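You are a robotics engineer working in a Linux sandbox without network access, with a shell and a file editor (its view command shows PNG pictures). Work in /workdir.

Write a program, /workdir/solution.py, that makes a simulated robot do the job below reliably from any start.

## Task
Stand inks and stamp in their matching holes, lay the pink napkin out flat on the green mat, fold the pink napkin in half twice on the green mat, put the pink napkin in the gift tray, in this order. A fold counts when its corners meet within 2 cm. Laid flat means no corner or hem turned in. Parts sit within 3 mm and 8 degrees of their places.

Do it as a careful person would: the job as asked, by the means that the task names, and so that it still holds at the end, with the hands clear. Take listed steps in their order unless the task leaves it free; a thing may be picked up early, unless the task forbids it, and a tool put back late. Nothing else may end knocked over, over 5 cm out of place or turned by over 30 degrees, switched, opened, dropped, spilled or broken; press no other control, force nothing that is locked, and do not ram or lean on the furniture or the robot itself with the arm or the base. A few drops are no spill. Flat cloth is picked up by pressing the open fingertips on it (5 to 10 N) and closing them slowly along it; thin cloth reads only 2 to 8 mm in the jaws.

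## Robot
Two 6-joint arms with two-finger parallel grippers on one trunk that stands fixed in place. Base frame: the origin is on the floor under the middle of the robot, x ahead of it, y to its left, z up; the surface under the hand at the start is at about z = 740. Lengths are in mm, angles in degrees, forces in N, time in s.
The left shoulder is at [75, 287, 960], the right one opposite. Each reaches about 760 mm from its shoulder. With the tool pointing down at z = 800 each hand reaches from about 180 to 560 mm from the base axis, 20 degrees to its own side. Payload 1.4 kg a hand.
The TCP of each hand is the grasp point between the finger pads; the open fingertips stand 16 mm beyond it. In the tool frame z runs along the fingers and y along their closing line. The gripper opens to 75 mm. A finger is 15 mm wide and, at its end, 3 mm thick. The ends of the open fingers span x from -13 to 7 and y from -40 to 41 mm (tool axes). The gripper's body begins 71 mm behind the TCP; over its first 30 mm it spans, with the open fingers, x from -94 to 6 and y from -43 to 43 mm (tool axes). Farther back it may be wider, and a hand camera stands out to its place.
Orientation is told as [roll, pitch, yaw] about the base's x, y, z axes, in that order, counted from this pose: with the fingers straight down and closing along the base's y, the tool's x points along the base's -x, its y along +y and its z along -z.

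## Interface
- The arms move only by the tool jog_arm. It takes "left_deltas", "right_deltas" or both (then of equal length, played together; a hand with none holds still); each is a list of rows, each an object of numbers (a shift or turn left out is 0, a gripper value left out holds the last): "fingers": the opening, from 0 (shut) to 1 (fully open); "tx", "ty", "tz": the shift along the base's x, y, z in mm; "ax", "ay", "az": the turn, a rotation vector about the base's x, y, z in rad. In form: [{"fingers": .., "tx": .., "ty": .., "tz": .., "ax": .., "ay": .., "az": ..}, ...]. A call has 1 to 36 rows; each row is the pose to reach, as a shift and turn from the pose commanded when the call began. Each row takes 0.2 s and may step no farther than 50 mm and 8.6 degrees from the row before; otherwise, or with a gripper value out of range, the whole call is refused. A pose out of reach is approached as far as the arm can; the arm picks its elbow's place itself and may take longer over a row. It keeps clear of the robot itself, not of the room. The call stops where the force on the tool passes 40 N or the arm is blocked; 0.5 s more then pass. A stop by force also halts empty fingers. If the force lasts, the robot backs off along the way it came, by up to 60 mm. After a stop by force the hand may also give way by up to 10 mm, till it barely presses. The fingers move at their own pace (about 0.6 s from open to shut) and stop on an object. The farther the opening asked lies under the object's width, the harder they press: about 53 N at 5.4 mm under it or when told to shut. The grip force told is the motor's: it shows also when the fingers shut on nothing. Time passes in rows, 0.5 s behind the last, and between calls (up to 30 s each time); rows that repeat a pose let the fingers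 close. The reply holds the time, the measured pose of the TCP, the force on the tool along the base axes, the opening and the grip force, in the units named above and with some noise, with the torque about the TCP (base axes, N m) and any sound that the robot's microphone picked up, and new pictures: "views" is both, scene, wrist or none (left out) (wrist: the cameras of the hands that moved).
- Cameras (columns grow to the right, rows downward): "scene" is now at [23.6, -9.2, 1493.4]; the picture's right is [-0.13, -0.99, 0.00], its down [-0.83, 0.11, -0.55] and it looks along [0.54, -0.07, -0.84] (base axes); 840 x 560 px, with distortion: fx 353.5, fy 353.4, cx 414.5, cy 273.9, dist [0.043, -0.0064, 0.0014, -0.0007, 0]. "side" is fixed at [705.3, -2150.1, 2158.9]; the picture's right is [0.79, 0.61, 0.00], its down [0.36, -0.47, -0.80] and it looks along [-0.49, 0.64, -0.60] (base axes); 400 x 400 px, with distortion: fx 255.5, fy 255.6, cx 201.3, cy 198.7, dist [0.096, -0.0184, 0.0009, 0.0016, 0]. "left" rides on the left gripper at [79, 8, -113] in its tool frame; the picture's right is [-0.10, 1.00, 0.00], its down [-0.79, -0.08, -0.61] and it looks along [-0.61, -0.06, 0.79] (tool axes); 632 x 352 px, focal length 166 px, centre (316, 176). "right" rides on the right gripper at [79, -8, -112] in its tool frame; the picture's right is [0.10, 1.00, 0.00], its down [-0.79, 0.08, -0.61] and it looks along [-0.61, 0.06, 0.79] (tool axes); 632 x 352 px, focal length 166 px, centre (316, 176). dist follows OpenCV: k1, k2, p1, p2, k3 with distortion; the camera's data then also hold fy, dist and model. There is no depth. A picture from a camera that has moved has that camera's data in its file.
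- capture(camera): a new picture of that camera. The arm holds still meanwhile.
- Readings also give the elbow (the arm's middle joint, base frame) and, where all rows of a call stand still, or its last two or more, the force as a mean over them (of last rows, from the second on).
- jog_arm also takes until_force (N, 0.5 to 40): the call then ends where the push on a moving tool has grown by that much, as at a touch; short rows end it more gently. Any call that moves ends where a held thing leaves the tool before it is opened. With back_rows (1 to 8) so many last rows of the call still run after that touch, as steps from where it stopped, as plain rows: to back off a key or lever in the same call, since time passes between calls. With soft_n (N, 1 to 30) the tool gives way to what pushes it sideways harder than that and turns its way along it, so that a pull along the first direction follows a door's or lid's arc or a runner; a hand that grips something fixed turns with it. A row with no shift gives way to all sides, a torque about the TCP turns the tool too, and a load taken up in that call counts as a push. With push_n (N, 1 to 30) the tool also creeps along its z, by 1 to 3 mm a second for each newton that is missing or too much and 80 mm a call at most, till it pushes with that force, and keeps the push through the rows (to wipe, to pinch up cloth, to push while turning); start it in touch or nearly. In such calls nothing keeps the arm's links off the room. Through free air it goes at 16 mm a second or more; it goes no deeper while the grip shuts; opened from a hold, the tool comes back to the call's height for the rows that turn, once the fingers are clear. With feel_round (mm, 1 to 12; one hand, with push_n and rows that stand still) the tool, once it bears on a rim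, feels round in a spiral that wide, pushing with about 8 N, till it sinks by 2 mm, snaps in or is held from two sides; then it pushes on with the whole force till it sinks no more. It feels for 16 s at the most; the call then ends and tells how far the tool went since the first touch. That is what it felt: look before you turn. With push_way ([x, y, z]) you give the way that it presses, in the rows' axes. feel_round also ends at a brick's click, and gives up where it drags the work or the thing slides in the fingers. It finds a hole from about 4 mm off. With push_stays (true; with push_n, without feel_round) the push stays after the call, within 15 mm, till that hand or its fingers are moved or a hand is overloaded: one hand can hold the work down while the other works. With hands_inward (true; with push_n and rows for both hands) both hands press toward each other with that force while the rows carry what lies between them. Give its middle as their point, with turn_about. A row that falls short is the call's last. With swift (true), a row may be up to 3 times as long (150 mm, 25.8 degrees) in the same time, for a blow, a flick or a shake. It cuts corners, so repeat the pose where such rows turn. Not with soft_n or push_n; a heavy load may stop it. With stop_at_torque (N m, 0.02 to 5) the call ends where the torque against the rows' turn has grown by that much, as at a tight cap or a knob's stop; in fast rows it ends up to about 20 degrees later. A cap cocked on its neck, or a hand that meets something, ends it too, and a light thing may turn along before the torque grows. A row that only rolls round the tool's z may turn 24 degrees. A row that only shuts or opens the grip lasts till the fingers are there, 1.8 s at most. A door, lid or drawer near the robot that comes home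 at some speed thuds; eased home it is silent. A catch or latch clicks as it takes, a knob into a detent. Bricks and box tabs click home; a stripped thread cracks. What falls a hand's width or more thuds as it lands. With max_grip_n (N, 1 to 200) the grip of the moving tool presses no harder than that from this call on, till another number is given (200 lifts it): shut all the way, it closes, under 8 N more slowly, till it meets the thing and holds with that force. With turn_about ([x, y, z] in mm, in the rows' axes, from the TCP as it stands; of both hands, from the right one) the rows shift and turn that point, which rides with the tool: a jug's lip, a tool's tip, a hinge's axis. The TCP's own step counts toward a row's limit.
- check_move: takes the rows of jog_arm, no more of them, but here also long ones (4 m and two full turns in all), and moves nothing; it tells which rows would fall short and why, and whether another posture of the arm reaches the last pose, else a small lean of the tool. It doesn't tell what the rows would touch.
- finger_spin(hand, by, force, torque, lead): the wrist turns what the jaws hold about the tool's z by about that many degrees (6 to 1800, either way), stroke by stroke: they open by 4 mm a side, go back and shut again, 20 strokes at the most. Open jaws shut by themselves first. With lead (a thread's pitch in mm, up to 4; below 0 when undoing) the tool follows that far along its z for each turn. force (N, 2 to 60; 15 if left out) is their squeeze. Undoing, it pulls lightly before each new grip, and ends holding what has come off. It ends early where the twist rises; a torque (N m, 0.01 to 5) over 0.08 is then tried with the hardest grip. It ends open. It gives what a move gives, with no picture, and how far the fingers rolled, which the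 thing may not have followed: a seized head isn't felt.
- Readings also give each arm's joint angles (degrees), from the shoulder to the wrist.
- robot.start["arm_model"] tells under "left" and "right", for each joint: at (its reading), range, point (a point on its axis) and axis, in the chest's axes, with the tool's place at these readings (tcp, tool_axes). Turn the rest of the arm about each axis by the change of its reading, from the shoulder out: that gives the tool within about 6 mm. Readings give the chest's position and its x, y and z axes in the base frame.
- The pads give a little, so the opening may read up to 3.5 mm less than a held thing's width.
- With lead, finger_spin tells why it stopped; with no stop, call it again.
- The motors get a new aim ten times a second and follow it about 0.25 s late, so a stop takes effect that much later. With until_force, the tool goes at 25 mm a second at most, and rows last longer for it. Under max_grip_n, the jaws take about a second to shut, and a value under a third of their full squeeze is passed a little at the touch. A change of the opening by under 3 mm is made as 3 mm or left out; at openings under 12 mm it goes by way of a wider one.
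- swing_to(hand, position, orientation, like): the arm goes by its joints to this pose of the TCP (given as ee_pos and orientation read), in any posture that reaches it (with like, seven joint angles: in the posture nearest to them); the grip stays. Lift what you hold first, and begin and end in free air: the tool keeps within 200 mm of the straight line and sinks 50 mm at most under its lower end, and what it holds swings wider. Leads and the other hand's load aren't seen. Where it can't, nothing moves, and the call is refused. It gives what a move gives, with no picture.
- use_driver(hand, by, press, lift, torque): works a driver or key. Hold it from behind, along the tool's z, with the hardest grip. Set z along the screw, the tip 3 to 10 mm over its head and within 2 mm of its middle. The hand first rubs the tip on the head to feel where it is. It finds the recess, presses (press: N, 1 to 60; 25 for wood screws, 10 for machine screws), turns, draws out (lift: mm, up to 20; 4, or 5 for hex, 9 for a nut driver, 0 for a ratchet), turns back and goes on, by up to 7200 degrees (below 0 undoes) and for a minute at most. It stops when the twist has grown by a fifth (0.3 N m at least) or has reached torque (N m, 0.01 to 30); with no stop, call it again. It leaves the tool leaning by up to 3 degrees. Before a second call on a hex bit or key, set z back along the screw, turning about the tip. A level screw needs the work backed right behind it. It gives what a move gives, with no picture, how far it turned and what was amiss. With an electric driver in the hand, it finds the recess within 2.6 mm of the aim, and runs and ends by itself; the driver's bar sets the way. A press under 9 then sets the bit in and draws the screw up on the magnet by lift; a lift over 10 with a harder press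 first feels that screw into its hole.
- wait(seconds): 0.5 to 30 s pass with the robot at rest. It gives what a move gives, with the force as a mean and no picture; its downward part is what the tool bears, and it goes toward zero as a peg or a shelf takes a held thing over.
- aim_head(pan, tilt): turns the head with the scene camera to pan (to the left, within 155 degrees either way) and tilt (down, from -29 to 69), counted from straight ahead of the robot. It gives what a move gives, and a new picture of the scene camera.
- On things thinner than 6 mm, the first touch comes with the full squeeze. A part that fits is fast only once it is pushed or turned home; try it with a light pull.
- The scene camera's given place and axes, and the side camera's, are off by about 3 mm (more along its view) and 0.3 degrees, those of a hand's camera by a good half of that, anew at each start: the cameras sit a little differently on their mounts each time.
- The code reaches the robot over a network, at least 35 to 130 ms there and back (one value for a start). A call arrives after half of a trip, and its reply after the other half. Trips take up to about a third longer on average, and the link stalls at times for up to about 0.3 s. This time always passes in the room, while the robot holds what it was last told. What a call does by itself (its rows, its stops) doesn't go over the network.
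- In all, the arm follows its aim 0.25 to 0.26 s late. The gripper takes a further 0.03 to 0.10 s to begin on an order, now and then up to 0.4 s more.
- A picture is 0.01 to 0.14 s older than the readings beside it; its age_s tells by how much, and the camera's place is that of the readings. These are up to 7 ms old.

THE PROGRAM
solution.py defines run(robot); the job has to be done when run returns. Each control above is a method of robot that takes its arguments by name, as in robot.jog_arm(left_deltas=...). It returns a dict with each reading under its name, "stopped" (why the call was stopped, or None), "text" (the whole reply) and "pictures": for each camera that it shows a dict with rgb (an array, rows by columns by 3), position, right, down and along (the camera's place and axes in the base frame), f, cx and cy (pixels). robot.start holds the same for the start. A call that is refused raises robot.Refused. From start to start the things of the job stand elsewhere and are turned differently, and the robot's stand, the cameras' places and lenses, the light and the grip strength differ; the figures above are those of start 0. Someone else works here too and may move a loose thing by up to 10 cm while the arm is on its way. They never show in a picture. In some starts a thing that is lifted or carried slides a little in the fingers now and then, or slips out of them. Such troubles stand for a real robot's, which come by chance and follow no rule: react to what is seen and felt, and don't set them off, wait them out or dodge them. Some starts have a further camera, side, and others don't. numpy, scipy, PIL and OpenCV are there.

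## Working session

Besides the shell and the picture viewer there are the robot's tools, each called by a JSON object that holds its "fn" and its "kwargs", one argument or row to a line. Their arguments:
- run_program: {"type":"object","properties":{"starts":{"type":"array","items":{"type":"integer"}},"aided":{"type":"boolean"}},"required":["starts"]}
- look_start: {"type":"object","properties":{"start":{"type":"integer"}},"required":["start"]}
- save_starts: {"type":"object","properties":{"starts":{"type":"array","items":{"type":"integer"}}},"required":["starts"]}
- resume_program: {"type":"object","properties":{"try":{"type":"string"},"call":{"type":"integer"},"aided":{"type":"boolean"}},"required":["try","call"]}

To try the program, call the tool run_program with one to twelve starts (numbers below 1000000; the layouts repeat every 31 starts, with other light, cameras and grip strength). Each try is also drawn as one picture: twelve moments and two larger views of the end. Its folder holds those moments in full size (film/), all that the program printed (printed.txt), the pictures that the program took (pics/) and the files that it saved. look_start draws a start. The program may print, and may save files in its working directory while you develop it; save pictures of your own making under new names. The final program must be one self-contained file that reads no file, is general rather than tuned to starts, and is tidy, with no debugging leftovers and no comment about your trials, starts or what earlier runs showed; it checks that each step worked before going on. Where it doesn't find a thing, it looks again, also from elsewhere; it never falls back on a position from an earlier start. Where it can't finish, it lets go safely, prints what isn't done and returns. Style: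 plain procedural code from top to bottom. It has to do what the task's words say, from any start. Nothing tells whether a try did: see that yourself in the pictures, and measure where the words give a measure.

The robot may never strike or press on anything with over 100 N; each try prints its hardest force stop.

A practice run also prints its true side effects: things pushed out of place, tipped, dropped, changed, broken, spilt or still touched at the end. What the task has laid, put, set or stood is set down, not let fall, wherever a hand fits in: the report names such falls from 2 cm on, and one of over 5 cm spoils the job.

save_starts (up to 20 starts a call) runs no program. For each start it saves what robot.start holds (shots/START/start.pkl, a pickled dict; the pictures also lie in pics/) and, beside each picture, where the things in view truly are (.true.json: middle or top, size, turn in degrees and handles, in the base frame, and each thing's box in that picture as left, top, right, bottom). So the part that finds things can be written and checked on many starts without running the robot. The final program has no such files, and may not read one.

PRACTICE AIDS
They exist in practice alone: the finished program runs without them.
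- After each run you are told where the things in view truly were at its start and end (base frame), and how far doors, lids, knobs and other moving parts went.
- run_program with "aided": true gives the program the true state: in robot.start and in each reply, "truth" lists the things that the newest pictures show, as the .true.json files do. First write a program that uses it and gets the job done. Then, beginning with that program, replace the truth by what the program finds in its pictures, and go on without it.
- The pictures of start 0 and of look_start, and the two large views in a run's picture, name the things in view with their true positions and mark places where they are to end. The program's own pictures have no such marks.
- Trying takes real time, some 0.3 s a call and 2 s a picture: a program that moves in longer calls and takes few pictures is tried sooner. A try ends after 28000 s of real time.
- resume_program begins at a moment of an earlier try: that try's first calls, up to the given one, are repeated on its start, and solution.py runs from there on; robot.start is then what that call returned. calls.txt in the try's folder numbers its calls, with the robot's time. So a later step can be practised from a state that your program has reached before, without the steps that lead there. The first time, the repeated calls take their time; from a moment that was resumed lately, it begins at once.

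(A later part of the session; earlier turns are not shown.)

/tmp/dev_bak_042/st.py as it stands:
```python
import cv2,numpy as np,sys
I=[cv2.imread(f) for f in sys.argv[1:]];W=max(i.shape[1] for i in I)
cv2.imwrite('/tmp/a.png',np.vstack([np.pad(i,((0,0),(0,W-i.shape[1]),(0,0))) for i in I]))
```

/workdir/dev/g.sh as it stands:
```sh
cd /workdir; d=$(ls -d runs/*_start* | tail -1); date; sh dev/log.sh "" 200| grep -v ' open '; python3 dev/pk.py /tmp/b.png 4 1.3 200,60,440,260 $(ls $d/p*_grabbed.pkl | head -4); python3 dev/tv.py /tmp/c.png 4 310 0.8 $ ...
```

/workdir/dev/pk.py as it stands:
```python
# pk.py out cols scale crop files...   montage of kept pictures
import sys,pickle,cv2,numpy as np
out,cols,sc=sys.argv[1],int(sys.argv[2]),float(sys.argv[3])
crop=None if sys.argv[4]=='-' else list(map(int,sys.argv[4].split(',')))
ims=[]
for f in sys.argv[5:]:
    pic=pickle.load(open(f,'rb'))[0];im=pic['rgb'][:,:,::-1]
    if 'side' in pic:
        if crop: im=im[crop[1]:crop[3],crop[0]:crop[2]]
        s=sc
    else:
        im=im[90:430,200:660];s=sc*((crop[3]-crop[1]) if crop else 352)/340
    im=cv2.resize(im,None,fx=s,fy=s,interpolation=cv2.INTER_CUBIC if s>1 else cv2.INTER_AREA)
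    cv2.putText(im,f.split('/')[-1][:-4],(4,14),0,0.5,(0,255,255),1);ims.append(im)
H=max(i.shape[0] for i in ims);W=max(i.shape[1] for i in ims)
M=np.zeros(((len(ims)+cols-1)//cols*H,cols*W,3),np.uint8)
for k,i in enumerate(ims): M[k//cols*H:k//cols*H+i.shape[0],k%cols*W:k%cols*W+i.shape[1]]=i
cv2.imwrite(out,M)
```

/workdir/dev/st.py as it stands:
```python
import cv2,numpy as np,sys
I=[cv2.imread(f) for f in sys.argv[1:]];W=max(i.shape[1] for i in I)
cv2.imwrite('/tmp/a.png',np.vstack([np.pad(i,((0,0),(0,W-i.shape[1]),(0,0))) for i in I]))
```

```bash
cd /workdir; sh dev/g.sh; cat dev/p4_cloth.py
```

```text
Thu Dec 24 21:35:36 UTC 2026
/workdir/runs/050_start2
[439 715s r2] [20 12 19 7 5 19]
[446 728s r34] nip right [ 364.4 -113.4 7.9] 0.0 [7.9 0.7] 19 [[-7.0, -2.0, -2.0, 0.0], [-1.0, -1.0, 0.0, 0.0]]
[452 738s r50] RESULT after [18 10 18 0 10 18] [164 159 161 153] [167 160] 158 {'beta': 60, 'radius': 110, 'tow': ((132, 58), (85, 58), (20, 38), (-45, 18), (-75, 14))}
[453 738s r51] edge [427. -25.3 -80.1]
[454 738s r53] dock [(8, 0), (4, 90), (34, 180)]
[455 738s r54] tray off [-21.8 74.6] 26.517364376081105
[455 738s r54] carry tray [375.4 220.7 216.4] [397.2 146.1 189.9] 1.347750414519009 (-103, -45, 90, 5)
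[463 751s r67] wall 2.4 [ 0.7 -0.4 -0.3]
[472 767s r90] tray off [-3. 0.7] 0.2335616199945889
[472 767s r90] checkpoint staged
[480 779s r119] nip left [427.5 -24.8 -80.1] 2.0 [ 6.3 -1.4] 19 [[0.0, 0.0, 0.0, 0.0], [8.0, 1.0, 0.0, 1.0]]
[482 782s r131] (132, 58) [[250.0, 249.0, 300.0, 301.0], [82.0, 77.0, 71.0, 62.0]] [2. 2. 2. 1.] 54
[484 785s r139] (85, 58) [[206.0, 207.0, 295.0, 294.0], [79.0, 76.0, 52.0, 43.0]] [3. 3. 2. 1.] 95
[486 788s r151] (20, 38) [[157.0, 158.0, 275.0, 270.0], [72.0, 69.0, 54.0, 49.0]] [ 4. 3. 10. 12.] 119
[488 791s r163] (-45, 18) [[102.0, 102.0, 206.0, 203.0], [38.0, 35.0, 36.0, 32.0]] [4. 3. 1. 5.] 104
[490 793s r174] (-75, 14) [[75.0, 77.0, 161.0, 155.0], [46.0, 43.0, 66.0, 65.0]] [27. 27. 1. 2.] 92
[496 800s r195] RESULT after [ 3 6 92 86 93 86] [100 255 120 178] [131 240] 151 {'beta': 60, 'radius': 110, 'tow': ((132, 58), (85, 58), (20, 38), (-45, 18), (-75, 14))}
[496 800s r195] [[74, 46], [75, 42], [161, 66], [155, 65]] [[154, 86], [-99, 59], [-39, -45], [134, -11]] -53.27665753050496
[496 800s r195] checkpoint in


# ---------------------------------------------------------------- seeing the napkin

NAPKIN = 312.0
CLOTH_Z = 744.0


def resampled(line, spacing=2.0):
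    closed = np.vstack([line, line[:1]])
    run = np.r_[0, np.cumsum(np.linalg.norm(np.diff(closed, axis=0), axis=1))]
    return np.stack([np.interp(np.arange(0, run[-1], spacing), run, closed[:, k]) for k in (0, 1)], 1)


def napkin_outline(pic, mat, z=CLOTH_Z):
    """The napkin's outline at a height, anticlockwise with a point every 2 mm, or None."""
    low = mat[:2] + [-300, -640]
    cells = low + 2.0 * np.moveaxis(np.indices((350, 600)), 0, -1)
    pixels = project(pic, np.dstack([cells, np.full(cells.shape[:2], z)]))
    mask = ((sample(likeness(pic, 'pink'), pixels) > 0.5) & in_picture(pic, pixels)).astype(np.uint8)
    mask = cv2.morphologyEx(cv2.morphologyEx(mask, cv2.MORPH_CLOSE, square(3)), cv2.MORPH_OPEN, square(3))
    line = max(cv2.findContours(mask, cv2.RETR_EXTERNAL, cv2.CHAIN_APPROX_NONE)[0], key=cv2.contourArea, default=None)
    if line is None or cv2.contourArea(line) < 1000:
        return None
    line = low + 2.0 * line[:, 0, ::-1]
    line = resampled(gaussian_filter1d(line, 1.5, axis=0, mode='wrap')[::1 if area(line) > 0 else -1])
    outward = unit(np.roll(line, -2, 0) - np.roll(line, 2, 0))[:, ::-1] * [1, -1]
    offsets = np.arange(-7, 7.1, 1.0)
    scans = line[:, None] + outward[:, None] * offsets[:, None]
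    colours = sample(smooth(pic, 0.7) / pic['white'], project(pic, np.dstack([scans, np.full(scans.shape[:2], z)])))
    pinkness = colours @ [1, -2, 1]
    fall = pinkness[:, :-4] - pinkness[:, 4:]
    weights = np.maximum(fall - 0.6 * fall.max(1, keepdims=True), 0) + 1e-9
    shifts = gaussian_filter1d(weights @ offsets[2:-2] / weights.sum(1), 1.5, mode='wrap')
    return resampled(line + outward * shifts[:, None])


def area(line):
    return cv2.contourArea(np.float32(line), True)


def depth_in(line, points):
    """How far points lie inside an outline."""
    line = np.float32(line[::2])
    return np.array([cv2.pointPolygonTest(line, (float(x), float(y)), True) for x, y in points[:, :2]])


def corner_at(line, index):
    """The corner near a point of the outline: its tip, its angle, its two edges' ways and how far they run straight."""
    line = np.roll(line, -index, 0)
    ways, middles, runs = [], [], []
    for edge in (line, line[::-1]):
        middle = edge[4:22].mean(0)
        way = np.linalg.svd(edge[4:22] - middle)[2][0]
        way *= np.sign(way @ (middle - line[0]))
        run = 22
        while run < min(170, len(edge) // 2):
            chord = unit(edge[run] - edge[4])
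            if np.abs((edge[4:run] - edge[4]) @ [chord[1], -chord[0]]).max() > 4:
                break
            run += 1
        ways, middles, runs = ways + [way], middles + [middle], runs + [2.0 * run]
    angle = (heading(ways[1]) - heading(ways[0])) % 360
    tip = line[0]
    if 50 < angle < 130:
        tip = middles[0] + ways[0] * np.linalg.solve(np.c_[ways[0], -ways[1]], middles[1] - middles[0])[0]
    return {'tip': tip, 'angle': angle, 'ways': ways, 'runs': runs, 'blunt': np.linalg.norm(line - tip, axis=1).min(),
            'index': index}


def corners_of(line):
    """All corners that stick out of the outline."""
    ahead, behind = unit(np.roll(line, -12, 0) - line), unit(line - np.roll(line, 12, 0))
    turn = np.degrees(np.arctan2(behind[:, 0] * ahead[:, 1] - behind[:, 1] * ahead[:, 0], (ahead * behind).sum(1)))
    peaks = np.flatnonzero((turn == maximum_filter1d(turn, 21, mode='wrap')) & (turn > min(35, turn.max() - 1)))
    return [corner_at(line, index) for index in peaks]


def doubt(corner):
    """How unlike a flat corner of the napkin a corner of its outline is."""
    return abs(corner['angle'] - 90) + 3 * max(corner['blunt'] - 3, 0) + sum(max(90 - run, 0) for run in corner['runs']) / 4


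def four_corners(line):
    """Where the four straight sides that fit an outline meet, anticlockwise from the far right."""
    box = cv2.boxPoints(cv2.minAreaRect(np.float32(line))).astype(float)
    box = box[np.argsort([(heading(corner - box.mean(0)) + 90) % 360 for corner in box])]
    sides = []
    for start, end in zip(box, np.roll(box, -1, 0)):
        along, inward = to_frame(np.r_[start, np.radians(heading(end - start))], line).T
        size, breadth = np.linalg.norm(end - start), inward.max()
        near = line[(np.abs(along - size / 2) < 0.38 * size) & (inward < breadth / 4)]
        sides.append(cv2.fitLine(np.float32(near if len(near) > 5 else [start, end]), cv2.DIST_HUBER, 2, 0.01, 0.01).reshape(2, 2))
    return np.array([b + v * np.linalg.solve(np.c_[u, -v], b - a)[1] for (u, a), (v, b) in zip(np.roll(sides, 1, 0), sides)])


def frame_of(corners):
    ahead = unit(corners[0] + corners[1] - corners[2] - corners[3])
    left = unit(corners[1] + corners[2] - corners[0] - corners[3])
    return np.r_[corners.mean(0), np.radians(heading(ahead + [left[1], -left[0]]))]


def roughness(line):
    """By how many mm the worst corner, hem or side of an outline falls short of the flat napkin's."""
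    corners = four_corners(line)
    dent = depth_in(resampled(corners), line).max()
    blunt = np.linalg.norm(line[:, None] - corners, axis=2).min(0).max()
    notch = depth_in(resampled(cv2.convexHull(np.float32(line))[:, 0]), line).max()
    short = NAPKIN - np.linalg.norm(corners - np.roll(corners, 1, 0), axis=1).min()
    return max(dent, 0.7 * blunt, notch, 0.7 * short, NAPKIN - area(line) / NAPKIN)


def look_at_napkin(S, sides=tuple(SIDES), z=CLOTH_Z):
    """Takes these hands out of the way and gives the napkin's outline."""
    withdraw(S, sides)
    pic = head_picture(S)
    line = napkin_outline(pic, S['mat'], z)
    keep(S, dict(pic, line=line), S.get('tag', ''))  #DEV
    naplog(S.get('tag', ''))  #DEV
    if line is None:
        raise Trouble('the napkin is not in view')
    return line


# ---------------------------------------------------------------- handling the napkin

def stance(S, side, xy, yaw, opening):
    """The cost and the lean with which a hand that faces yaw can press its fingertips on the table at a point."""
    points, best = hand_points(opening), (np.inf, None)
    for lean in sorted(range(-15, 55, 3), key=lambda lean: abs(lean - 4)):
        cost = abs(lean - 4) / 3
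        if cost < best[0]:
            low, high = (tips_at(at(xy, MAT_Z + z), tool(yaw, lean)) for z in (-14, 60))
            spare = min(margin(S, side, *low), margin(S, side, *high))
            if spare > 3:
                gap = min(room(S, side, low, points), room(S, side, high, points))
                best = min(best, (cost + 0.6 * max(12 - spare, 0) + max(8 - gap, 0) + 20 * max(-gap, 0), lean),
                           key=lambda entry: entry[0])
    return best


def bite_near(S, side, line, target, opening=34.0, inset=13.0):
    """The best (cost, point, yaw, lean) for pinching near a target with both fingertips on the napkin."""
    bearing = heading(target - arm_base(side))
    spots = target + grid(np.arange(-56, 57, 4), np.arange(-56, 57, 4))
    spots = spots[depth_in(line, spots) > inset]
    best = (np.inf, None, None, None)
    for turn in sorted(range(-90, 91, 15), key=abs):
        half = toward(bearing + turn + 90) * opening / 2
        good = spots[np.minimum(depth_in(line, spots + half), depth_in(line, spots - half)) > inset]
        if len(good):
            spot = good[np.linalg.norm(good - target, axis=1).argmin()]
            cost = np.linalg.norm(spot - target) / 2 + abs(turn) / 10
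            if cost < best[0]:
                effort, lean = stance(S, side, spot, bearing + turn, opening)
                best = min(best, (cost + effort, spot, bearing + turn, lean), key=lambda entry: entry[0])
    return best


def pressing(S, side, pose, force):
    """The pose to aim at so that the fingertips press straight down with a force where this pose puts them."""
    q = joints_for(S, side, *pose)
    heights = [p[2] + TIP * R[2, 2] for p, R in (forward(side, q + change) for change in 1e-3 * np.eye(7, 6))]
    return true_pose(side, S['model'][side], q - force * (np.array(heights[:6]) - heights[6]) / STIFFNESS)


def over(bites, height):
    """The poses that have the fingertips at a height over the mat at each (point, yaw, lean[, roll])."""
    return {side: tips_at(at(xy, MAT_Z + height), tool(*angles)) for side, (xy, *angles) in bites.items()}


def come_down(S, bites, opening, height=10.0):
    """Brings the open fingertips to just above the cloth.  False if they did not get there."""
    for side, pose in over(bites, 70).items():
        if np.linalg.norm(pose[0] - S['aim'][side][0]) > 70 and not travel(S, side, pose, fingers={side: opening}):
            return False
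    if not (move(S, over(bites, 35), hold=1, fingers=dict.fromkeys(bites, opening)) and move(S, over(bites, height), step=15, hold=1)):
        return False
    settle(S, bites, 2, 3)
    return True


def press(S, bites, force):
    return move(S, {side: [pose, pressing(S, side, pose, force)] for side, pose in over(bites, 0).items()}, step=10, hold=2)


def pinch(S, bites, opening=34.0, force=6.0, lift=28.0):
    """Presses the open fingertips on the cloth at each (point, yaw, lean), shuts them and lifts a little."""
    if not come_down(S, bites, opening):
        return False
    for _ in range(3):
        press(S, bites, force)
        pressed = [np.r_[tips(S, side) - bites[side][0], S['reply'][side + '_force'][2]] for side in bites]  #DEV
        steps = {side: np.maximum(width(S, side) - opening / 7 * np.arange(1, 8), 0) for side in bites}
        if grip(S, {side: np.where(step < 4, 0, step) for side, step in steps.items()}, rows=7):
            break
    misses = [tips(S, side) - bites[side][0] for side in bites]  #DEV
    move(S, {side: [pose, over(bites, lift)[side]] for side, pose in over(bites, 4).items()}, step=12, hold=1)
    say('pinch', [(side, np.r_[tuple(b)]) for side, b in bites.items()], pressed, misses, [width(S, side) for side in bites])  #DEV
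    return all(holds_cloth(S, side) for side in bites)


def holds_cloth(S, side):
    return 0.9 < width(S, side) < 22


def tips(S, side):
    p, R = hand(S, side)
    return (p + TIP * R[:, 2])[:2]


def aloft(S, side, xy, z, yaw=None, lean=2, roll=0):
    """The pose with the fingertips at a point, or as near to it as the arm reaches."""
    xy = np.array(xy[:2], float)
    while not (found := reaching(S, side, at(xy, z), yaw, lean, 6, roll)):
        xy -= 5 * unit(xy - arm_base(side) - 450 * unit(xy - arm_base(side)))
    return tips_at(at(xy, z), tool(*found, roll))


def frames_round(S, turns):
    return grid(np.arange(230, 720, 5), S['mat'][1] + np.arange(-420, 150, 5), np.radians(turns))


def in_frames(frames, points):
    """The same points laid out in each of many frames."""
    c, s = np.cos(frames[:, 2:]), np.sin(frames[:, 2:])
    u, v = np.array(points, float).T
    return np.dstack([frames[:, :1] + c * u - s * v, frames[:, 1:2] + s * u + c * v])


def oblong(back, front, half):
    return np.array([(back, -half), (front, -half), (front, half), (back, half)], float)


def best_frame(S, frames, footprint, reaches, on_mat=0.0, extra=0.0):
    """Of these frames, the one where a footprint is clear of the tray and these (side, point, limit) are in reach."""
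    covered = in_frames(frames, resampled(np.array(footprint, float), 25))
    gaps = off_tray(S, covered)
    cost = extra + 2 * np.maximum(S['mat'][:2] + [-205, -420] - covered, 0).max((1, 2))
    cost += on_mat * np.maximum(np.abs(to_frame(S['mat'], in_frames(frames, footprint))) - MAT_SIZE / 2 + 25, 0).max(1).sum(1)
    cost += 0.3 * np.maximum(25 - gaps.min(1), 0) ** 2 + 40 * (gaps < 1).sum(1)
    for side, point, limit in reaches:
        point = in_frames(frames, [point])[:, 0]
        far = np.linalg.norm(point - arm_base(side), axis=1)
        cost += np.maximum(far - limit, 0) ** 2 / 100 + np.maximum(260 - far, 0) + np.maximum(265 - point[:, 0], 0)
    return frames[cost.argmin()]


def lay(S, frame, length, holds, slack=0.0, drag=90.0):
    """Lifts the held napkin clear and lays it down so that it trails from the frame's origin along its x.

    holds gives each hand's (y in the frame, yaw, roll).  Two hands part by up to slack more, till the napkin is taut.
    """
    def point(side, ahead):
        return from_frame(frame, [ahead, holds[side][0] + np.sign(holds[side][0]) * wider], 0)[:2]

    def stage(ahead, z):
        return {side: aloft(S, side, point(side, ahead), z, yaw, 2, roll) for side, (_, yaw, roll) in holds.items()}

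    top, run, wider = MAT_Z + length + 12, length + drag, 0.0
    while run > length and not all(point(side, run)[0] > max(250, S['mat'][0] - 200)
                                   and reaching(S, side, at(point(side, run), top), yaw, 2, 6, roll)
                                   for side, (_, yaw, roll) in holds.items()):
        run -= 5
    start, rise = stage(run, top), {}
    for side, (_, _, roll) in holds.items():
        (p, R), (far, turned) = S['aim'][side], start[side]
        spot, R_half = between((p + TIP * R[:, 2], R), (far + TIP * turned[:, 2], turned), 0.4)
        half_way = aloft(S, side, spot, MAT_Z + max(0.65 * length, 150), heading(R_half[:, 0]) + 180, 2, roll)
        rise[side] = [(p + UP * 50, R), half_way, start[side]][0 if p[2] < top else 2:]
    if not move(S, rise, step=32, hold=3):
        return False
    settle(S, holds, 4, 1)
    for _ in range(int(slack / 7)):
        wider += 7
        move(S, stage(run, top), hold=1)
        settle(S, holds, 4, 1)
        lack = (np.linalg.norm(point('left', run) - point('right', run)) - np.linalg.norm(tips(S, 'left') - tips(S, 'right'))) / 2
        if lack > 7:
            wider -= lack
            break
    naplog('up run %d wider %d' % (run, wider))  #DEV
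    late = 0.6 * (run - length)
    stages = [stage(late + (run - late) * share, MAT_Z + 24 + (top - MAT_Z - 24) * share) for share in (0.8, 0.6, 0.4, 0.2, 0)]
    stages.append(stage(0, MAT_Z + 16))
    return (move(S, {side: [poses[side] for poses in stages] for side in holds}, step=26, hold=1)
            and all(holds_cloth(S, side) for side in holds))


def release(S, sides=tuple(SIDES), opening=40.0, height=6.0):
    """Lets go of the napkin on the table.  What still hangs from a hand is first brought down over the mat."""
    def heights(z):
        return {side: (at(S['aim'][side][0], z - TIP * S['aim'][side][1][2, 2]), S['aim'][side][1]) for side in sides}

    empty = [side for side in sides if width(S, side) > 22]
    withdraw(S, empty)
    sides = [side for side in sides if side not in empty]
    if any(hand(S, side)[0][2] > MAT_Z + 75 for side in sides):
        spots = {side: S['mat'][:2] + [-30, -80 + 100 * SIDES[side] * (len(sides) - 1)] for side in sides}
        move(S, {side: [aloft(S, side, spot, z) for z in (max(S['aim'][side][0][2], 900), 800)] for side, spot in spots.items()}, step=28)
    if sides:
        move(S, heights(MAT_Z + height), step=14, hold=1)
        grip(S, dict.fromkeys(sides, opening))
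        move(S, heights(MAT_Z + 70), step=22)


# ---------------------------------------------------------------- laying the napkin out flat

def trail_from_corner(S, line):
    """Lays the napkin along its diagonal from a corner in the right hand.  Gives the outline, or None."""
    options = [(doubt(corner) / 2, corner['tip']) for corner in corners_of(line)]
    for count in range(2):
        bites = [(cost + 15 * S['dice'].random(), bite_near(S, 'right', line, target))
                 for cost, target in sorted(options, key=lambda option: option[0])[:5]]
        cost, (effort, *bite) = min(bites, key=lambda entry: entry[0] + entry[1][0])
        if effort == np.inf:
            return None
        frame = best_frame(S, frames_round(S, np.arange(40, 101, 10)), [(0, 0), (260, -130), (430, 0), (260, 150)],
                           [('right', (0, 0), 350), ('right', (490, 0), 590), ('left', (270, -60), 500)])
        if not (pinch(S, {'right': bite}) and lay(S, frame, 400, {'right': (0, None, 0)})):
            return None
        S['tag'] = 'kite'  #DEV
        line = look_at_napkin(S, ['left'])
        far = np.linalg.norm(line - tips(S, 'right'), axis=1)
        say('kite', frame, far.max())  #DEV
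        if far.max() > 330 or count:
            return line
        release(S)
        options = [(0, line[far.argmax()])]


def open_out(S, line):
    """Keeps one corner in the right hand while the left hand works its way to the next, laying the napkin from both."""
    line, dropped = trail_from_corner(S, line), None
    for _ in range(3):
        if line is None or not holds_cloth(S, 'right'):
            return
        held, options = tips(S, 'right'), []
        axis = np.r_[held, np.radians(heading(line[np.linalg.norm(line - held, axis=1).argmax()] - held))]
        for corner in corners_of(line):
            ahead, aside = to_frame(axis, line[corner['index']])
            if ahead > 100 and abs(aside) > 25 and (dropped is None or np.linalg.norm(corner['tip'] - dropped) > 110):
                effort, *bite = bite_near(S, 'left', line, corner['tip'])
                cost = effort + abs(np.hypot(ahead, aside) - 285) / 2 + doubt(corner) / 4 - min(abs(aside), 100) / 4
                options.append((cost, bite))
                say('shoulder', line[corner['index']], round(ahead), round(aside), round(corner['angle']), round(min(effort, 999)), round(min(cost, 999)))  #DEV
        cost, bite = min(options, key=lambda option: option[0], default=(np.inf, None))
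        if cost == np.inf:
            return
        if pinch(S, {'left': bite}):
            frame = best_frame(S, frames_round(S, [180]), [(0, -160), (300, -210), (320, 150), (0, 160)],
                               [('left', (0, -140), 600), ('right', (0, 140), 600), ('left', (370, -140), 520)])
            half = np.linalg.norm(tips(S, 'left') - tips(S, 'right')) / 2
            say('lay', frame, half)  #DEV
            if not lay(S, frame, 290, {side: (sign * (10 - min(half, 140)), 0, 0) for side, sign in SIDES.items()}, 70):
                return
            dropped = tips(S, 'left')
        release(S, ['left'])
        S['tag'] = 'chord'  #DEV
        line = look_at_napkin(S, ['left'])
        if area(line) > 0.75 * NAPKIN ** 2 or best_edge(line)[0] < 45:
            return


def best_edge(line):
    """The (doubt, left corner, right corner) of the near or far edge of the napkin that lies most open."""
    best = (np.inf, None, None)
    for first, second in itertools.permutations(corners_of(line), 2):
        chord = second['tip'] - first['tip']
        stretch = np.roll(line, -first['index'], 0)[:(second['index'] - first['index']) % len(line)]
        bulge = np.abs((stretch - first['tip']) @ unit([chord[1], -chord[0]])).max()
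        cost = doubt(first) + doubt(second) + abs(np.linalg.norm(chord) - NAPKIN) + 2 * max(bulge - 5, 0)
        if abs(chord[1]) > 0.7 * np.linalg.norm(chord) and cost < best[0]:
            best = (cost, second['tip'], first['tip']) if chord[1] > 0 else (cost, first['tip'], second['tip'])
    return best


def flat_place(S, way):
    """The frame for the flat napkin, toward the mat's far (1) or near (-1) edge."""
    frames = grid([S['mat'][0] + 24 * way], S['mat'][1] + np.arange(-130, 60, 4), np.radians([-6, -3, 0, 3, 6]))
    return best_frame(S, frames, oblong(-157, 157, 157), [(side, (0, 135 * sign), 450) for side, sign in SIDES.items()],
                      4.0, 200 * np.abs(frames[:, 2]))


def spread(S, line, left, right):
    """Takes the napkin by two neighbouring corners and lays it out on the mat."""
    opening, inset = 36.0, 14.0
    along = unit(left - right)
    ahead = np.array([along[1], -along[0]])
    way = np.sign((line.mean(0) - left) @ ahead)
    bites = {}
    for side, corner in (('left', left), ('right', right)):
        spot = corner + (way * inset - 2) * ahead - SIDES[side] * (opening / 2 + inset + 1) * along
        for _ in range(15):
            if depth_in(line, spot + 2 * ahead + np.outer([-1, 1], along) * opening / 2).min() > inset - 2:
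                break
            spot = spot + 2 * (way * ahead - SIDES[side] * along)
        effort, lean = stance(S, side, spot, heading(ahead), opening)
        if effort > 60:
            return False
        bites[side] = spot, heading(ahead), lean
    half = np.linalg.norm(bites['left'][0] - bites['right'][0]) / 2
    place = flat_place(S, -way)
    start = from_frame(place, [way * (inset - NAPKIN / 2), 0], 0)
    frame = np.r_[np.clip(start[0], 270, 660), start[1], place[2] + np.radians(90 - 90 * way)]
    yaw = np.degrees(place[2])
    say('spread', way, frame, half)  #DEV
    if not (pinch(S, bites, opening) and lay(S, frame, NAPKIN - inset, {side: (sign * way * half, yaw, 0) for side, sign in SIDES.items()})):
        return True

    def poses(out, z, force=0):
        spots = {side: from_frame(frame, [0, sign * way * (half + out)], 0) for side, sign in SIDES.items()}
        return {side: pressing(S, side, aloft(S, side, spot, MAT_Z + z, yaw), force) for side, spot in spots.items()}

    move(S, poses(-4, 0, 2), step=8, hold=1)
    move(S, poses(20, 0, 2), step=4.4, fingers=dict.fromkeys(SIDES, np.linspace(0, opening + 4, 7)[1:]), hold=2)
    move(S, poses(20, 60), step=20)
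    return True


def pull_smooth(S, line):
    """Presses on the two leading corners and slides the napkin along the mat, which draws it smooth."""
    corners = four_corners(line)
    now = frame_of(corners)
    way = 1 if now[0] < S['mat'][0] else -1
    goal = flat_place(S, way)
    P = S.get('P', {})  #DEV
    bites, ends = {}, {}
    for side, sign in SIDES.items():
        spot = to_frame(now, corners[{(1, -1): 0, (1, 1): 1, (-1, 1): 2, (-1, -1): 3}[way, sign]]) - [way * 30, sign * 38]
        start, end = from_frame(now, spot, 0)[:2], from_frame(goal, spot + [0, sign * P.get('part', 8)], 0)[:2]
        options = []
        for yaw in -sign * np.array([0, 25, 50, 75]):
            (cost, lean), (later, leaned) = stance(S, side, start, yaw, 24), stance(S, side, end, yaw, 24)
            options.append((cost + later + abs(yaw) / 10, yaw, lean, leaned))
        cost, yaw, lean, leaned = min(options, key=lambda option: option[0])
        if cost > 100:
            return False
        bites[side], ends[side] = (start, yaw, lean), (end, yaw, leaned)
    say('pull', way, now, goal, bites, P)  #DEV
    force = P.get('force', 4.0)  #DEV
    if come_down(S, bites, 24) and press(S, bites, force):
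        move(S, {side: pressing(S, side, pose, force) for side, pose in over(ends, 0).items()}, step=8, hold=2)
        say('pulled', [np.r_[tips(S, side) - ends[side][0], S['reply'][side + '_force'][2]] for side in SIDES])  #DEV
        lifted = {side: hand(S, side) for side in SIDES}
        move(S, {side: [(p + UP * 3, R), (p + UP * 50, R)] for side, (p, R) in lifted.items()}, step=18)
    return True


def middle_bites(S, line):
    """Bites for both hands, facing each other, at the ends of the flat napkin's middle line; None if out of reach."""
    corners = four_corners(line)
    ends = {'left': (corners[1] + corners[2]) / 2, 'right': (corners[0] + corners[3]) / 2}
    bites = {}
    for side, sign in SIDES.items():
        inward = sign * unit(ends['right'] - ends['left'])
        spot = ends[side] + 20 * inward
        effort, lean = stance(S, side, spot, heading(inward), 34)
        if effort > 30:
            return None
        bites[side] = spot, heading(inward), lean
    return bites


def lay_flat(S):
    """Works on the napkin till it lies flat on the mat, ready for folding.  Gives its outline."""
    pulls = spreads = 0
    for count in range(45):
        line = look_at_napkin(S)
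        opened = area(line) > 0.8 * NAPKIN ** 2
        rough = roughness(line) if opened else np.inf
        edge = best_edge(line)
        say('RESULT', S['tag'], flat_errors(S), 'edge', round(min(edge[0], 999)), 'area %.3f rough %.1f' % (area(line) / 312 ** 2, rough))  #DEV
        if rough < 6.5 + count / 15 and off_rim(S['mat'], line).max() < 0 and middle_bites(S, line):
            return line
        S['P'] = dict(part=S['dice'].choice([4, 12]).item(), force=S['dice'].choice([2.5, 5.0]).item())  #DEV
        if rough < 32 and pulls < 3 and np.linalg.norm(line.mean(0) - flat_place(S, 0)[:2]) < 90 and pull_smooth(S, line):
            pulls += 1
            S['tag'] = 'pull'  #DEV
        elif edge[0] < (200 if opened else 70) and spreads < 5 and spread(S, line, *edge[1:]):
            pulls, spreads = 0, spreads + 1
            S['tag'] = 'spread'  #DEV
        else:
            open_out(S, line)
            pulls, spreads = 3, 0
            S['tag'] = 'open'  #DEV
        release(S)
    raise Trouble('the napkin does not come to lie flat')
```

```bash
cd /workdir; cat dev/p5_fold.py; cat dev/harness.py dev/explib.py; cat dev/exp31.py
```

```text
# ---------------------------------------------------------------- folding the napkin

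HANG = NAPKIN / 2 + 18
DESCENT = ((202, HANG), (142, HANG - 36), (30, 24), (0, 12))


def strung(S, frame, ahead, height, holds):
    """Poses of both hands abreast in a frame, with the fingers trailing along its x as far as reach demands.

    holds gives each hand's (y in the frame, yaw in the frame, lean, least trail).
    """
    poses = {}
    for side, (aside, turn, lean, trail) in holds.items():
        point, yaw = from_frame(frame, [ahead, aside], MAT_Z + height), np.degrees(frame[2]) + turn
        best = -np.inf
        for roll in np.arange(trail, 65, 4):
            pose = tips_at(point, tool(yaw, lean, -np.sign(turn) * roll))
            if (spare := margin(S, side, *pose)) > best:
                best, poses[side] = spare, pose
            if spare > 6:
                break
    return poses


def sweep(S, stages, **options):
    """Leads both hands through these poses.  False if they were stopped or lost the napkin."""
    return (move(S, {side: [poses[side] for poses in stages] for side in SIDES}, **options)
            and all(holds_cloth(S, side) for side in SIDES))


def abreast(left, right):
    """The frame that has these points on its y axis, and half their distance."""
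    return np.r_[(left + right) / 2, np.radians(heading(left - right) - 90)], np.linalg.norm(left - right) / 2


def swing_over(S, start, frame, holds, later, descent=DESCENT):
    """Carries the hanging napkin from one frame to where its descent begins in another, changing to the later holds."""
    ahead, height = descent[0]
    goal = np.r_[from_frame(frame, [ahead, 0], 0)[:2], frame[2]]
    stages = []
    for share in np.linspace(0, 1, 7):
        now = {side: np.add(holds[side], np.subtract(later[side], holds[side]) * [share, share, share, 0]) for side in SIDES}
        stages.append(strung(S, start + (goal - start) * share, 0, height, now))
    return sweep(S, stages + [strung(S, frame, ahead, height, later)], step=26, turn=5, hold=3)


def lay_doubled(S, frame, holds, descent=DESCENT):
    """Lays the hanging napkin down so that it trails from the frame's origin along its x."""
    settle(S, SIDES, 4, 1)
    naplog('hanging')  #DEV
    path = [np.add(a, np.subtract(b, a) * share) for a, b in zip(descent, descent[1:]) for share in (0, 0.5, 1)]
    return sweep(S, [strung(S, frame, ahead, height, holds) for ahead, height in path], step=28, hold=2)


def fold_once(S, line):
    """Lifts the flat napkin along its middle line and lays it down doubled, the fold toward the robot."""
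    bites = middle_bites(S, line)
    start, half = abreast(bites['left'][0], bites['right'][0])
    holds = {side: (sign * (half + 6), -90 * sign, bites[side][2], 0) for side, sign in SIDES.items()}
    frames = frames_round(S, [0])
    frame = best_frame(S, frames, oblong(-5, 200, 160), [], 4.0, np.hypot(frames[:, 0] - 330, frames[:, 1]) / 5)
    say('fold once', frame, half)  #DEV
    return (pinch(S, bites) and sweep(S, [strung(S, start, 0, HANG, holds)], step=26)
            and swing_over(S, start, frame, holds, holds) and lay_doubled(S, frame, holds))


def fold_again(S, line):
    """Lifts the doubled napkin along its short middle line, turns it and lays it down in four layers.

    The right hand pinches the open side and rolls aside for the left hand.  Only a firm press takes both layers.
    """
    F = S['F']  #DEV
    corners = four_corners(line)
    far, near = (corners[0] + corners[1]) / 2, (corners[2] + corners[3]) / 2
    yaw = heading(far - near)
    far, near = far + F['shift'] * toward(yaw + 90), near + F['shift'] * toward(yaw + 90)
    spots = {'right': far - F['far'] * toward(yaw), 'left': near + F['near'] * toward(yaw)}
    start, half = abreast(spots['left'], spots['right'])
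    start[2] = np.radians(yaw + 90)
    holds = {}
    for side, roll in (('right', 52), ('left', 0)):
        lean = stance(S, side, spots[side], yaw, 34)[1]
        a = nap()  #DEV
        if lean is None or not pinch(S, {side: (spots[side], yaw, lean)}, F['opening'], F['force'][side], F['h1']):
            return False
        holds[side] = SIDES[side] * half, -90, lean, roll
        move(S, strung(S, start, 0, F['h1'], {side: holds[side]}), hold=1)
        settle(S, [side], 2, 2)
        say('shift', side, (nap() - a)[:, :2].T)  #DEV
        keep(S, head_picture(S), side)  #DEV
    if not sweep(S, [strung(S, start, 0, HANG, holds)], step=22):
        return False
    naplog('up')  #DEV
    later = {'left': (half + F['taut'], -90, F['leans'][0], F['trail2']), 'right': (-half - F['taut'], -90, F['leans'][1], F['trail2'])}
    frames = frames_round(S, [10])
    frame = best_frame(S, frames, oblong(-10, 160, 85), [], 4.0, np.hypot(frames[:, 0] - F['x2'], frames[:, 1] + 110) / 5)
    say('fold again', frame, half, [[round(room(S, s, strung(S, frame, *st, later)[s], hand_points(4))) for s in SIDES] + [round(margin(S, s, *strung(S, frame, *st, later)[s])) for s in SIDES] for st in F['descent']])  #DEV
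    S['last'] = frame, later  #DEV
    return swing_over(S, start, frame, holds, later, F['descent']) and lay_doubled(S, frame, later, F['descent'])

# ---- development harness
import pickle, base64, zlib, time
np.set_printoptions(precision=1, suppress=True, linewidth=200)
DEV = {'calls': 0, 'truth': {}, 'n': 0, 'T0': time.time()}
class Wrap:
    def __init__(self, robot):
        self.r = robot; self.start = robot.start; self.Refused = robot.Refused; self.note(robot.start)
    def note(self, rep):
        for t in rep.get('truth', []) or []:
            DEV['truth'][t['name'] + ('_top' if 'top' in t else '')] = t
        if 't' in rep: DEV['t'] = rep['t']
    def __getattr__(self, name):
        def call(**k):
            DEV['calls'] += 1
            rep = getattr(self.r, name)(**k); self.note(rep)
            odd = [l for l in rep['text'].split('\n') if not l.startswith(('t:', 'left_', 'right_', 'chest', 'head pan', 'left joints allow', 'right joints allow', 'taken', 'hardest', 'stops so far', 'stopped'))]
            if odd: print('NOTE', DEV['calls'], odd)
            return rep
        return call
def nap():
    t = DEV['truth']['pink napkin']; return np.array(t['own_corners'])
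def say(*a):
    print('[%d %.0fs r%.0f]' % (DEV['calls'], DEV.get('t', 0), time.time() - DEV['T0']), *a)
def naplog(tag):
    t = DEV['truth'].get('pink napkin')
    if t: say(tag, 'open', t['lies_open'], 'top', t['top_z'], np.array(t['own_corners']).astype(int).tolist(), {k: v for k, v in t.items() if k not in ('name', 'centre', 'corners', 'top_z', 'own_corners', 'lies_open', 'box')} or '')
def keep(S, pic, tag=''):
    DEV['n'] += 1
    pickle.dump((pic, dict(DEV['truth']), {s: hand(S, s) for s in SIDES}, {s: width(S, s) for s in SIDES}, S.get('mat')), open('p%03d_%s_%s.pkl' % (DEV['calls'], pic.get('side', 'head'), tag), 'wb'))
    return pic
def checkpoint(S, tag):
    d = {k: v for k, v in S.items() if k not in ('robot', 'reply')}
    pickle.dump((d, DEV['calls'], DEV['truth']), open('ck_%s.pkl' % tag, 'wb')); say('checkpoint', tag)
def restore(robot):
    d, DEV['calls'], DEV['truth'] = pickle.loads(zlib.decompress(base64.b64decode(RESUME)))
    robot = Wrap(robot)
    S = dict(d, robot=robot, reply=robot.start)
    if 't' not in robot.start:
        S['reply'] = robot.wait(seconds=0.5)
    return S
RESUME = None
def leads(S): return {s: np.degrees(S['command'][s] - joints_read(S, s)).round(1).tolist() for s in SIDES}
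NAMES = dict(blue='blue ink bottle', red='red ink bottle', yellow='yellow ink bottle', green='green ink bottle', brown='snowflake stamp')
def truth_error(S, colour, foot):
    T = DEV['truth']
    if NAMES[colour] not in T: return None
    return foot[:2] - T[NAMES[colour]]['centre'][:2] - S['mat'][:2] + T['green mat_top']['top'][:2], T[NAMES[colour]]['tilt']
def truth_hole(colour):
    T = DEV['truth']
    if NAMES[colour] not in T: return None
    t, b = T['gift tray'], T[NAMES[colour]]
    return b['centre'][:2] - from_frame(np.r_[t['centre'][:2], np.radians(t['yaw'])], HOLES[colour], 0)[:2], b['foot_top_z'][0], b['tilt']
def corners(S): return nap()[:,:2]+S['mat'][:2]-DEV['truth']['green mat_top']['top'][:2]

import traceback
def flat_errors(S):
    C=nap()[:,:2];return np.array([np.linalg.norm(C[k]-C[k-1]) for k in range(4)]+[np.linalg.norm(C[0]-C[2]),np.linalg.norm(C[1]-C[3])]).astype(int)
def gaps():
    C=nap();return np.array([np.linalg.norm(C[a]-C[b]) for a,b in ((0,1),(2,3),(1,2),(3,0),(0,2),(1,3))]).astype(int)
def shown(S,tag):
    S['tag']=tag;line=look_at_napkin(S);C=four_corners(line)
    say('RESULT',tag,gaps(),np.linalg.norm(C-np.roll(C,1,0),axis=1).astype(int),np.array(cv2.minAreaRect(np.float32(line))[1]).astype(int),int(area(line)**.5),S.get('F'));return line
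def edge_grab(S,side,edge,yaw,inward,d_in,d_out,bias,force,follow,lean=None):
    # edge: point on the edge; inward: +1 if the cloth lies to the hand's left
    n=inward*toward(yaw+90);opening=d_in+d_out;mid=edge+n*(d_in-d_out)/2
    lean=stance(S,side,mid,yaw,opening)[1] if lean is None else lean
    R=tool(yaw,lean,inward*bias);up=opening/2*np.sin(np.radians(bias))
    pose=lambda xy,z:tips_at(at(xy,MAT_Z+z),R)
    if np.linalg.norm(pose(mid,70)[0]-S['aim'][side][0])>70: travel(S,side,pose(mid,70),fingers={side:opening})
    move(S,{side:pose(mid,40)},hold=1,fingers={side:opening});move(S,{side:pose(mid,18)},step=15,hold=1);settle(S,[side],2,3)
    move(S,{side:[pose(mid,up),pressing(S,side,pose(mid,up),force)]},step=10,hold=2)
    f=S['reply'][side+'_force'][2];a=nap()
    ok=move(S,{side:[pressing(S,side,pose(mid+n*follow*opening/2*k/6,up*(1-k/6)),force) for k in range(1,7)]},fingers={side:np.linspace(opening,0,7)[1:]},hold=2)
    if not ok: grip(S,{side:0})
    end=mid+n*follow*opening/2
    say('GRAB',(d_in,d_out,bias,force,follow),'f',f,'w',width(S,side),'tips',((tips(S,side)-edge)@n).round(1),'shift',(nap()-a)[:,:2]@n)
    return end,n,pose
def run(robot):
    S=restore(robot);S['F']=dict(dict(far=18,near=16,h1=16,opening=34,taut=3,force=dict(left=8,right=24),descent=((240,168),(130,126),(40,26),(0,14)),shift=3,leans=(34,-17),trail2=35,x2=395,trail=10),**VARIANT)
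    try:
        line=look_at_napkin(S)
        ok=fold_again(S,line);frame,holds=S['last'];say('laid',ok,to_frame(frame,nap()).T.round().tolist(),gaps().max());keep(S,head_picture(S),'laid')
        for side in SIDES: keep(S,hand_picture(S,side),'laid')
        release(S,opening=26,height=14);line=shown(S,'fold2');say(to_frame(frame,nap()).T.round().tolist(),to_frame(frame,four_corners(line)).T.round().tolist());checkpoint(S,'twice')
    except Exception: print(traceback.format_exc())
    print(' \n'*1100)
```

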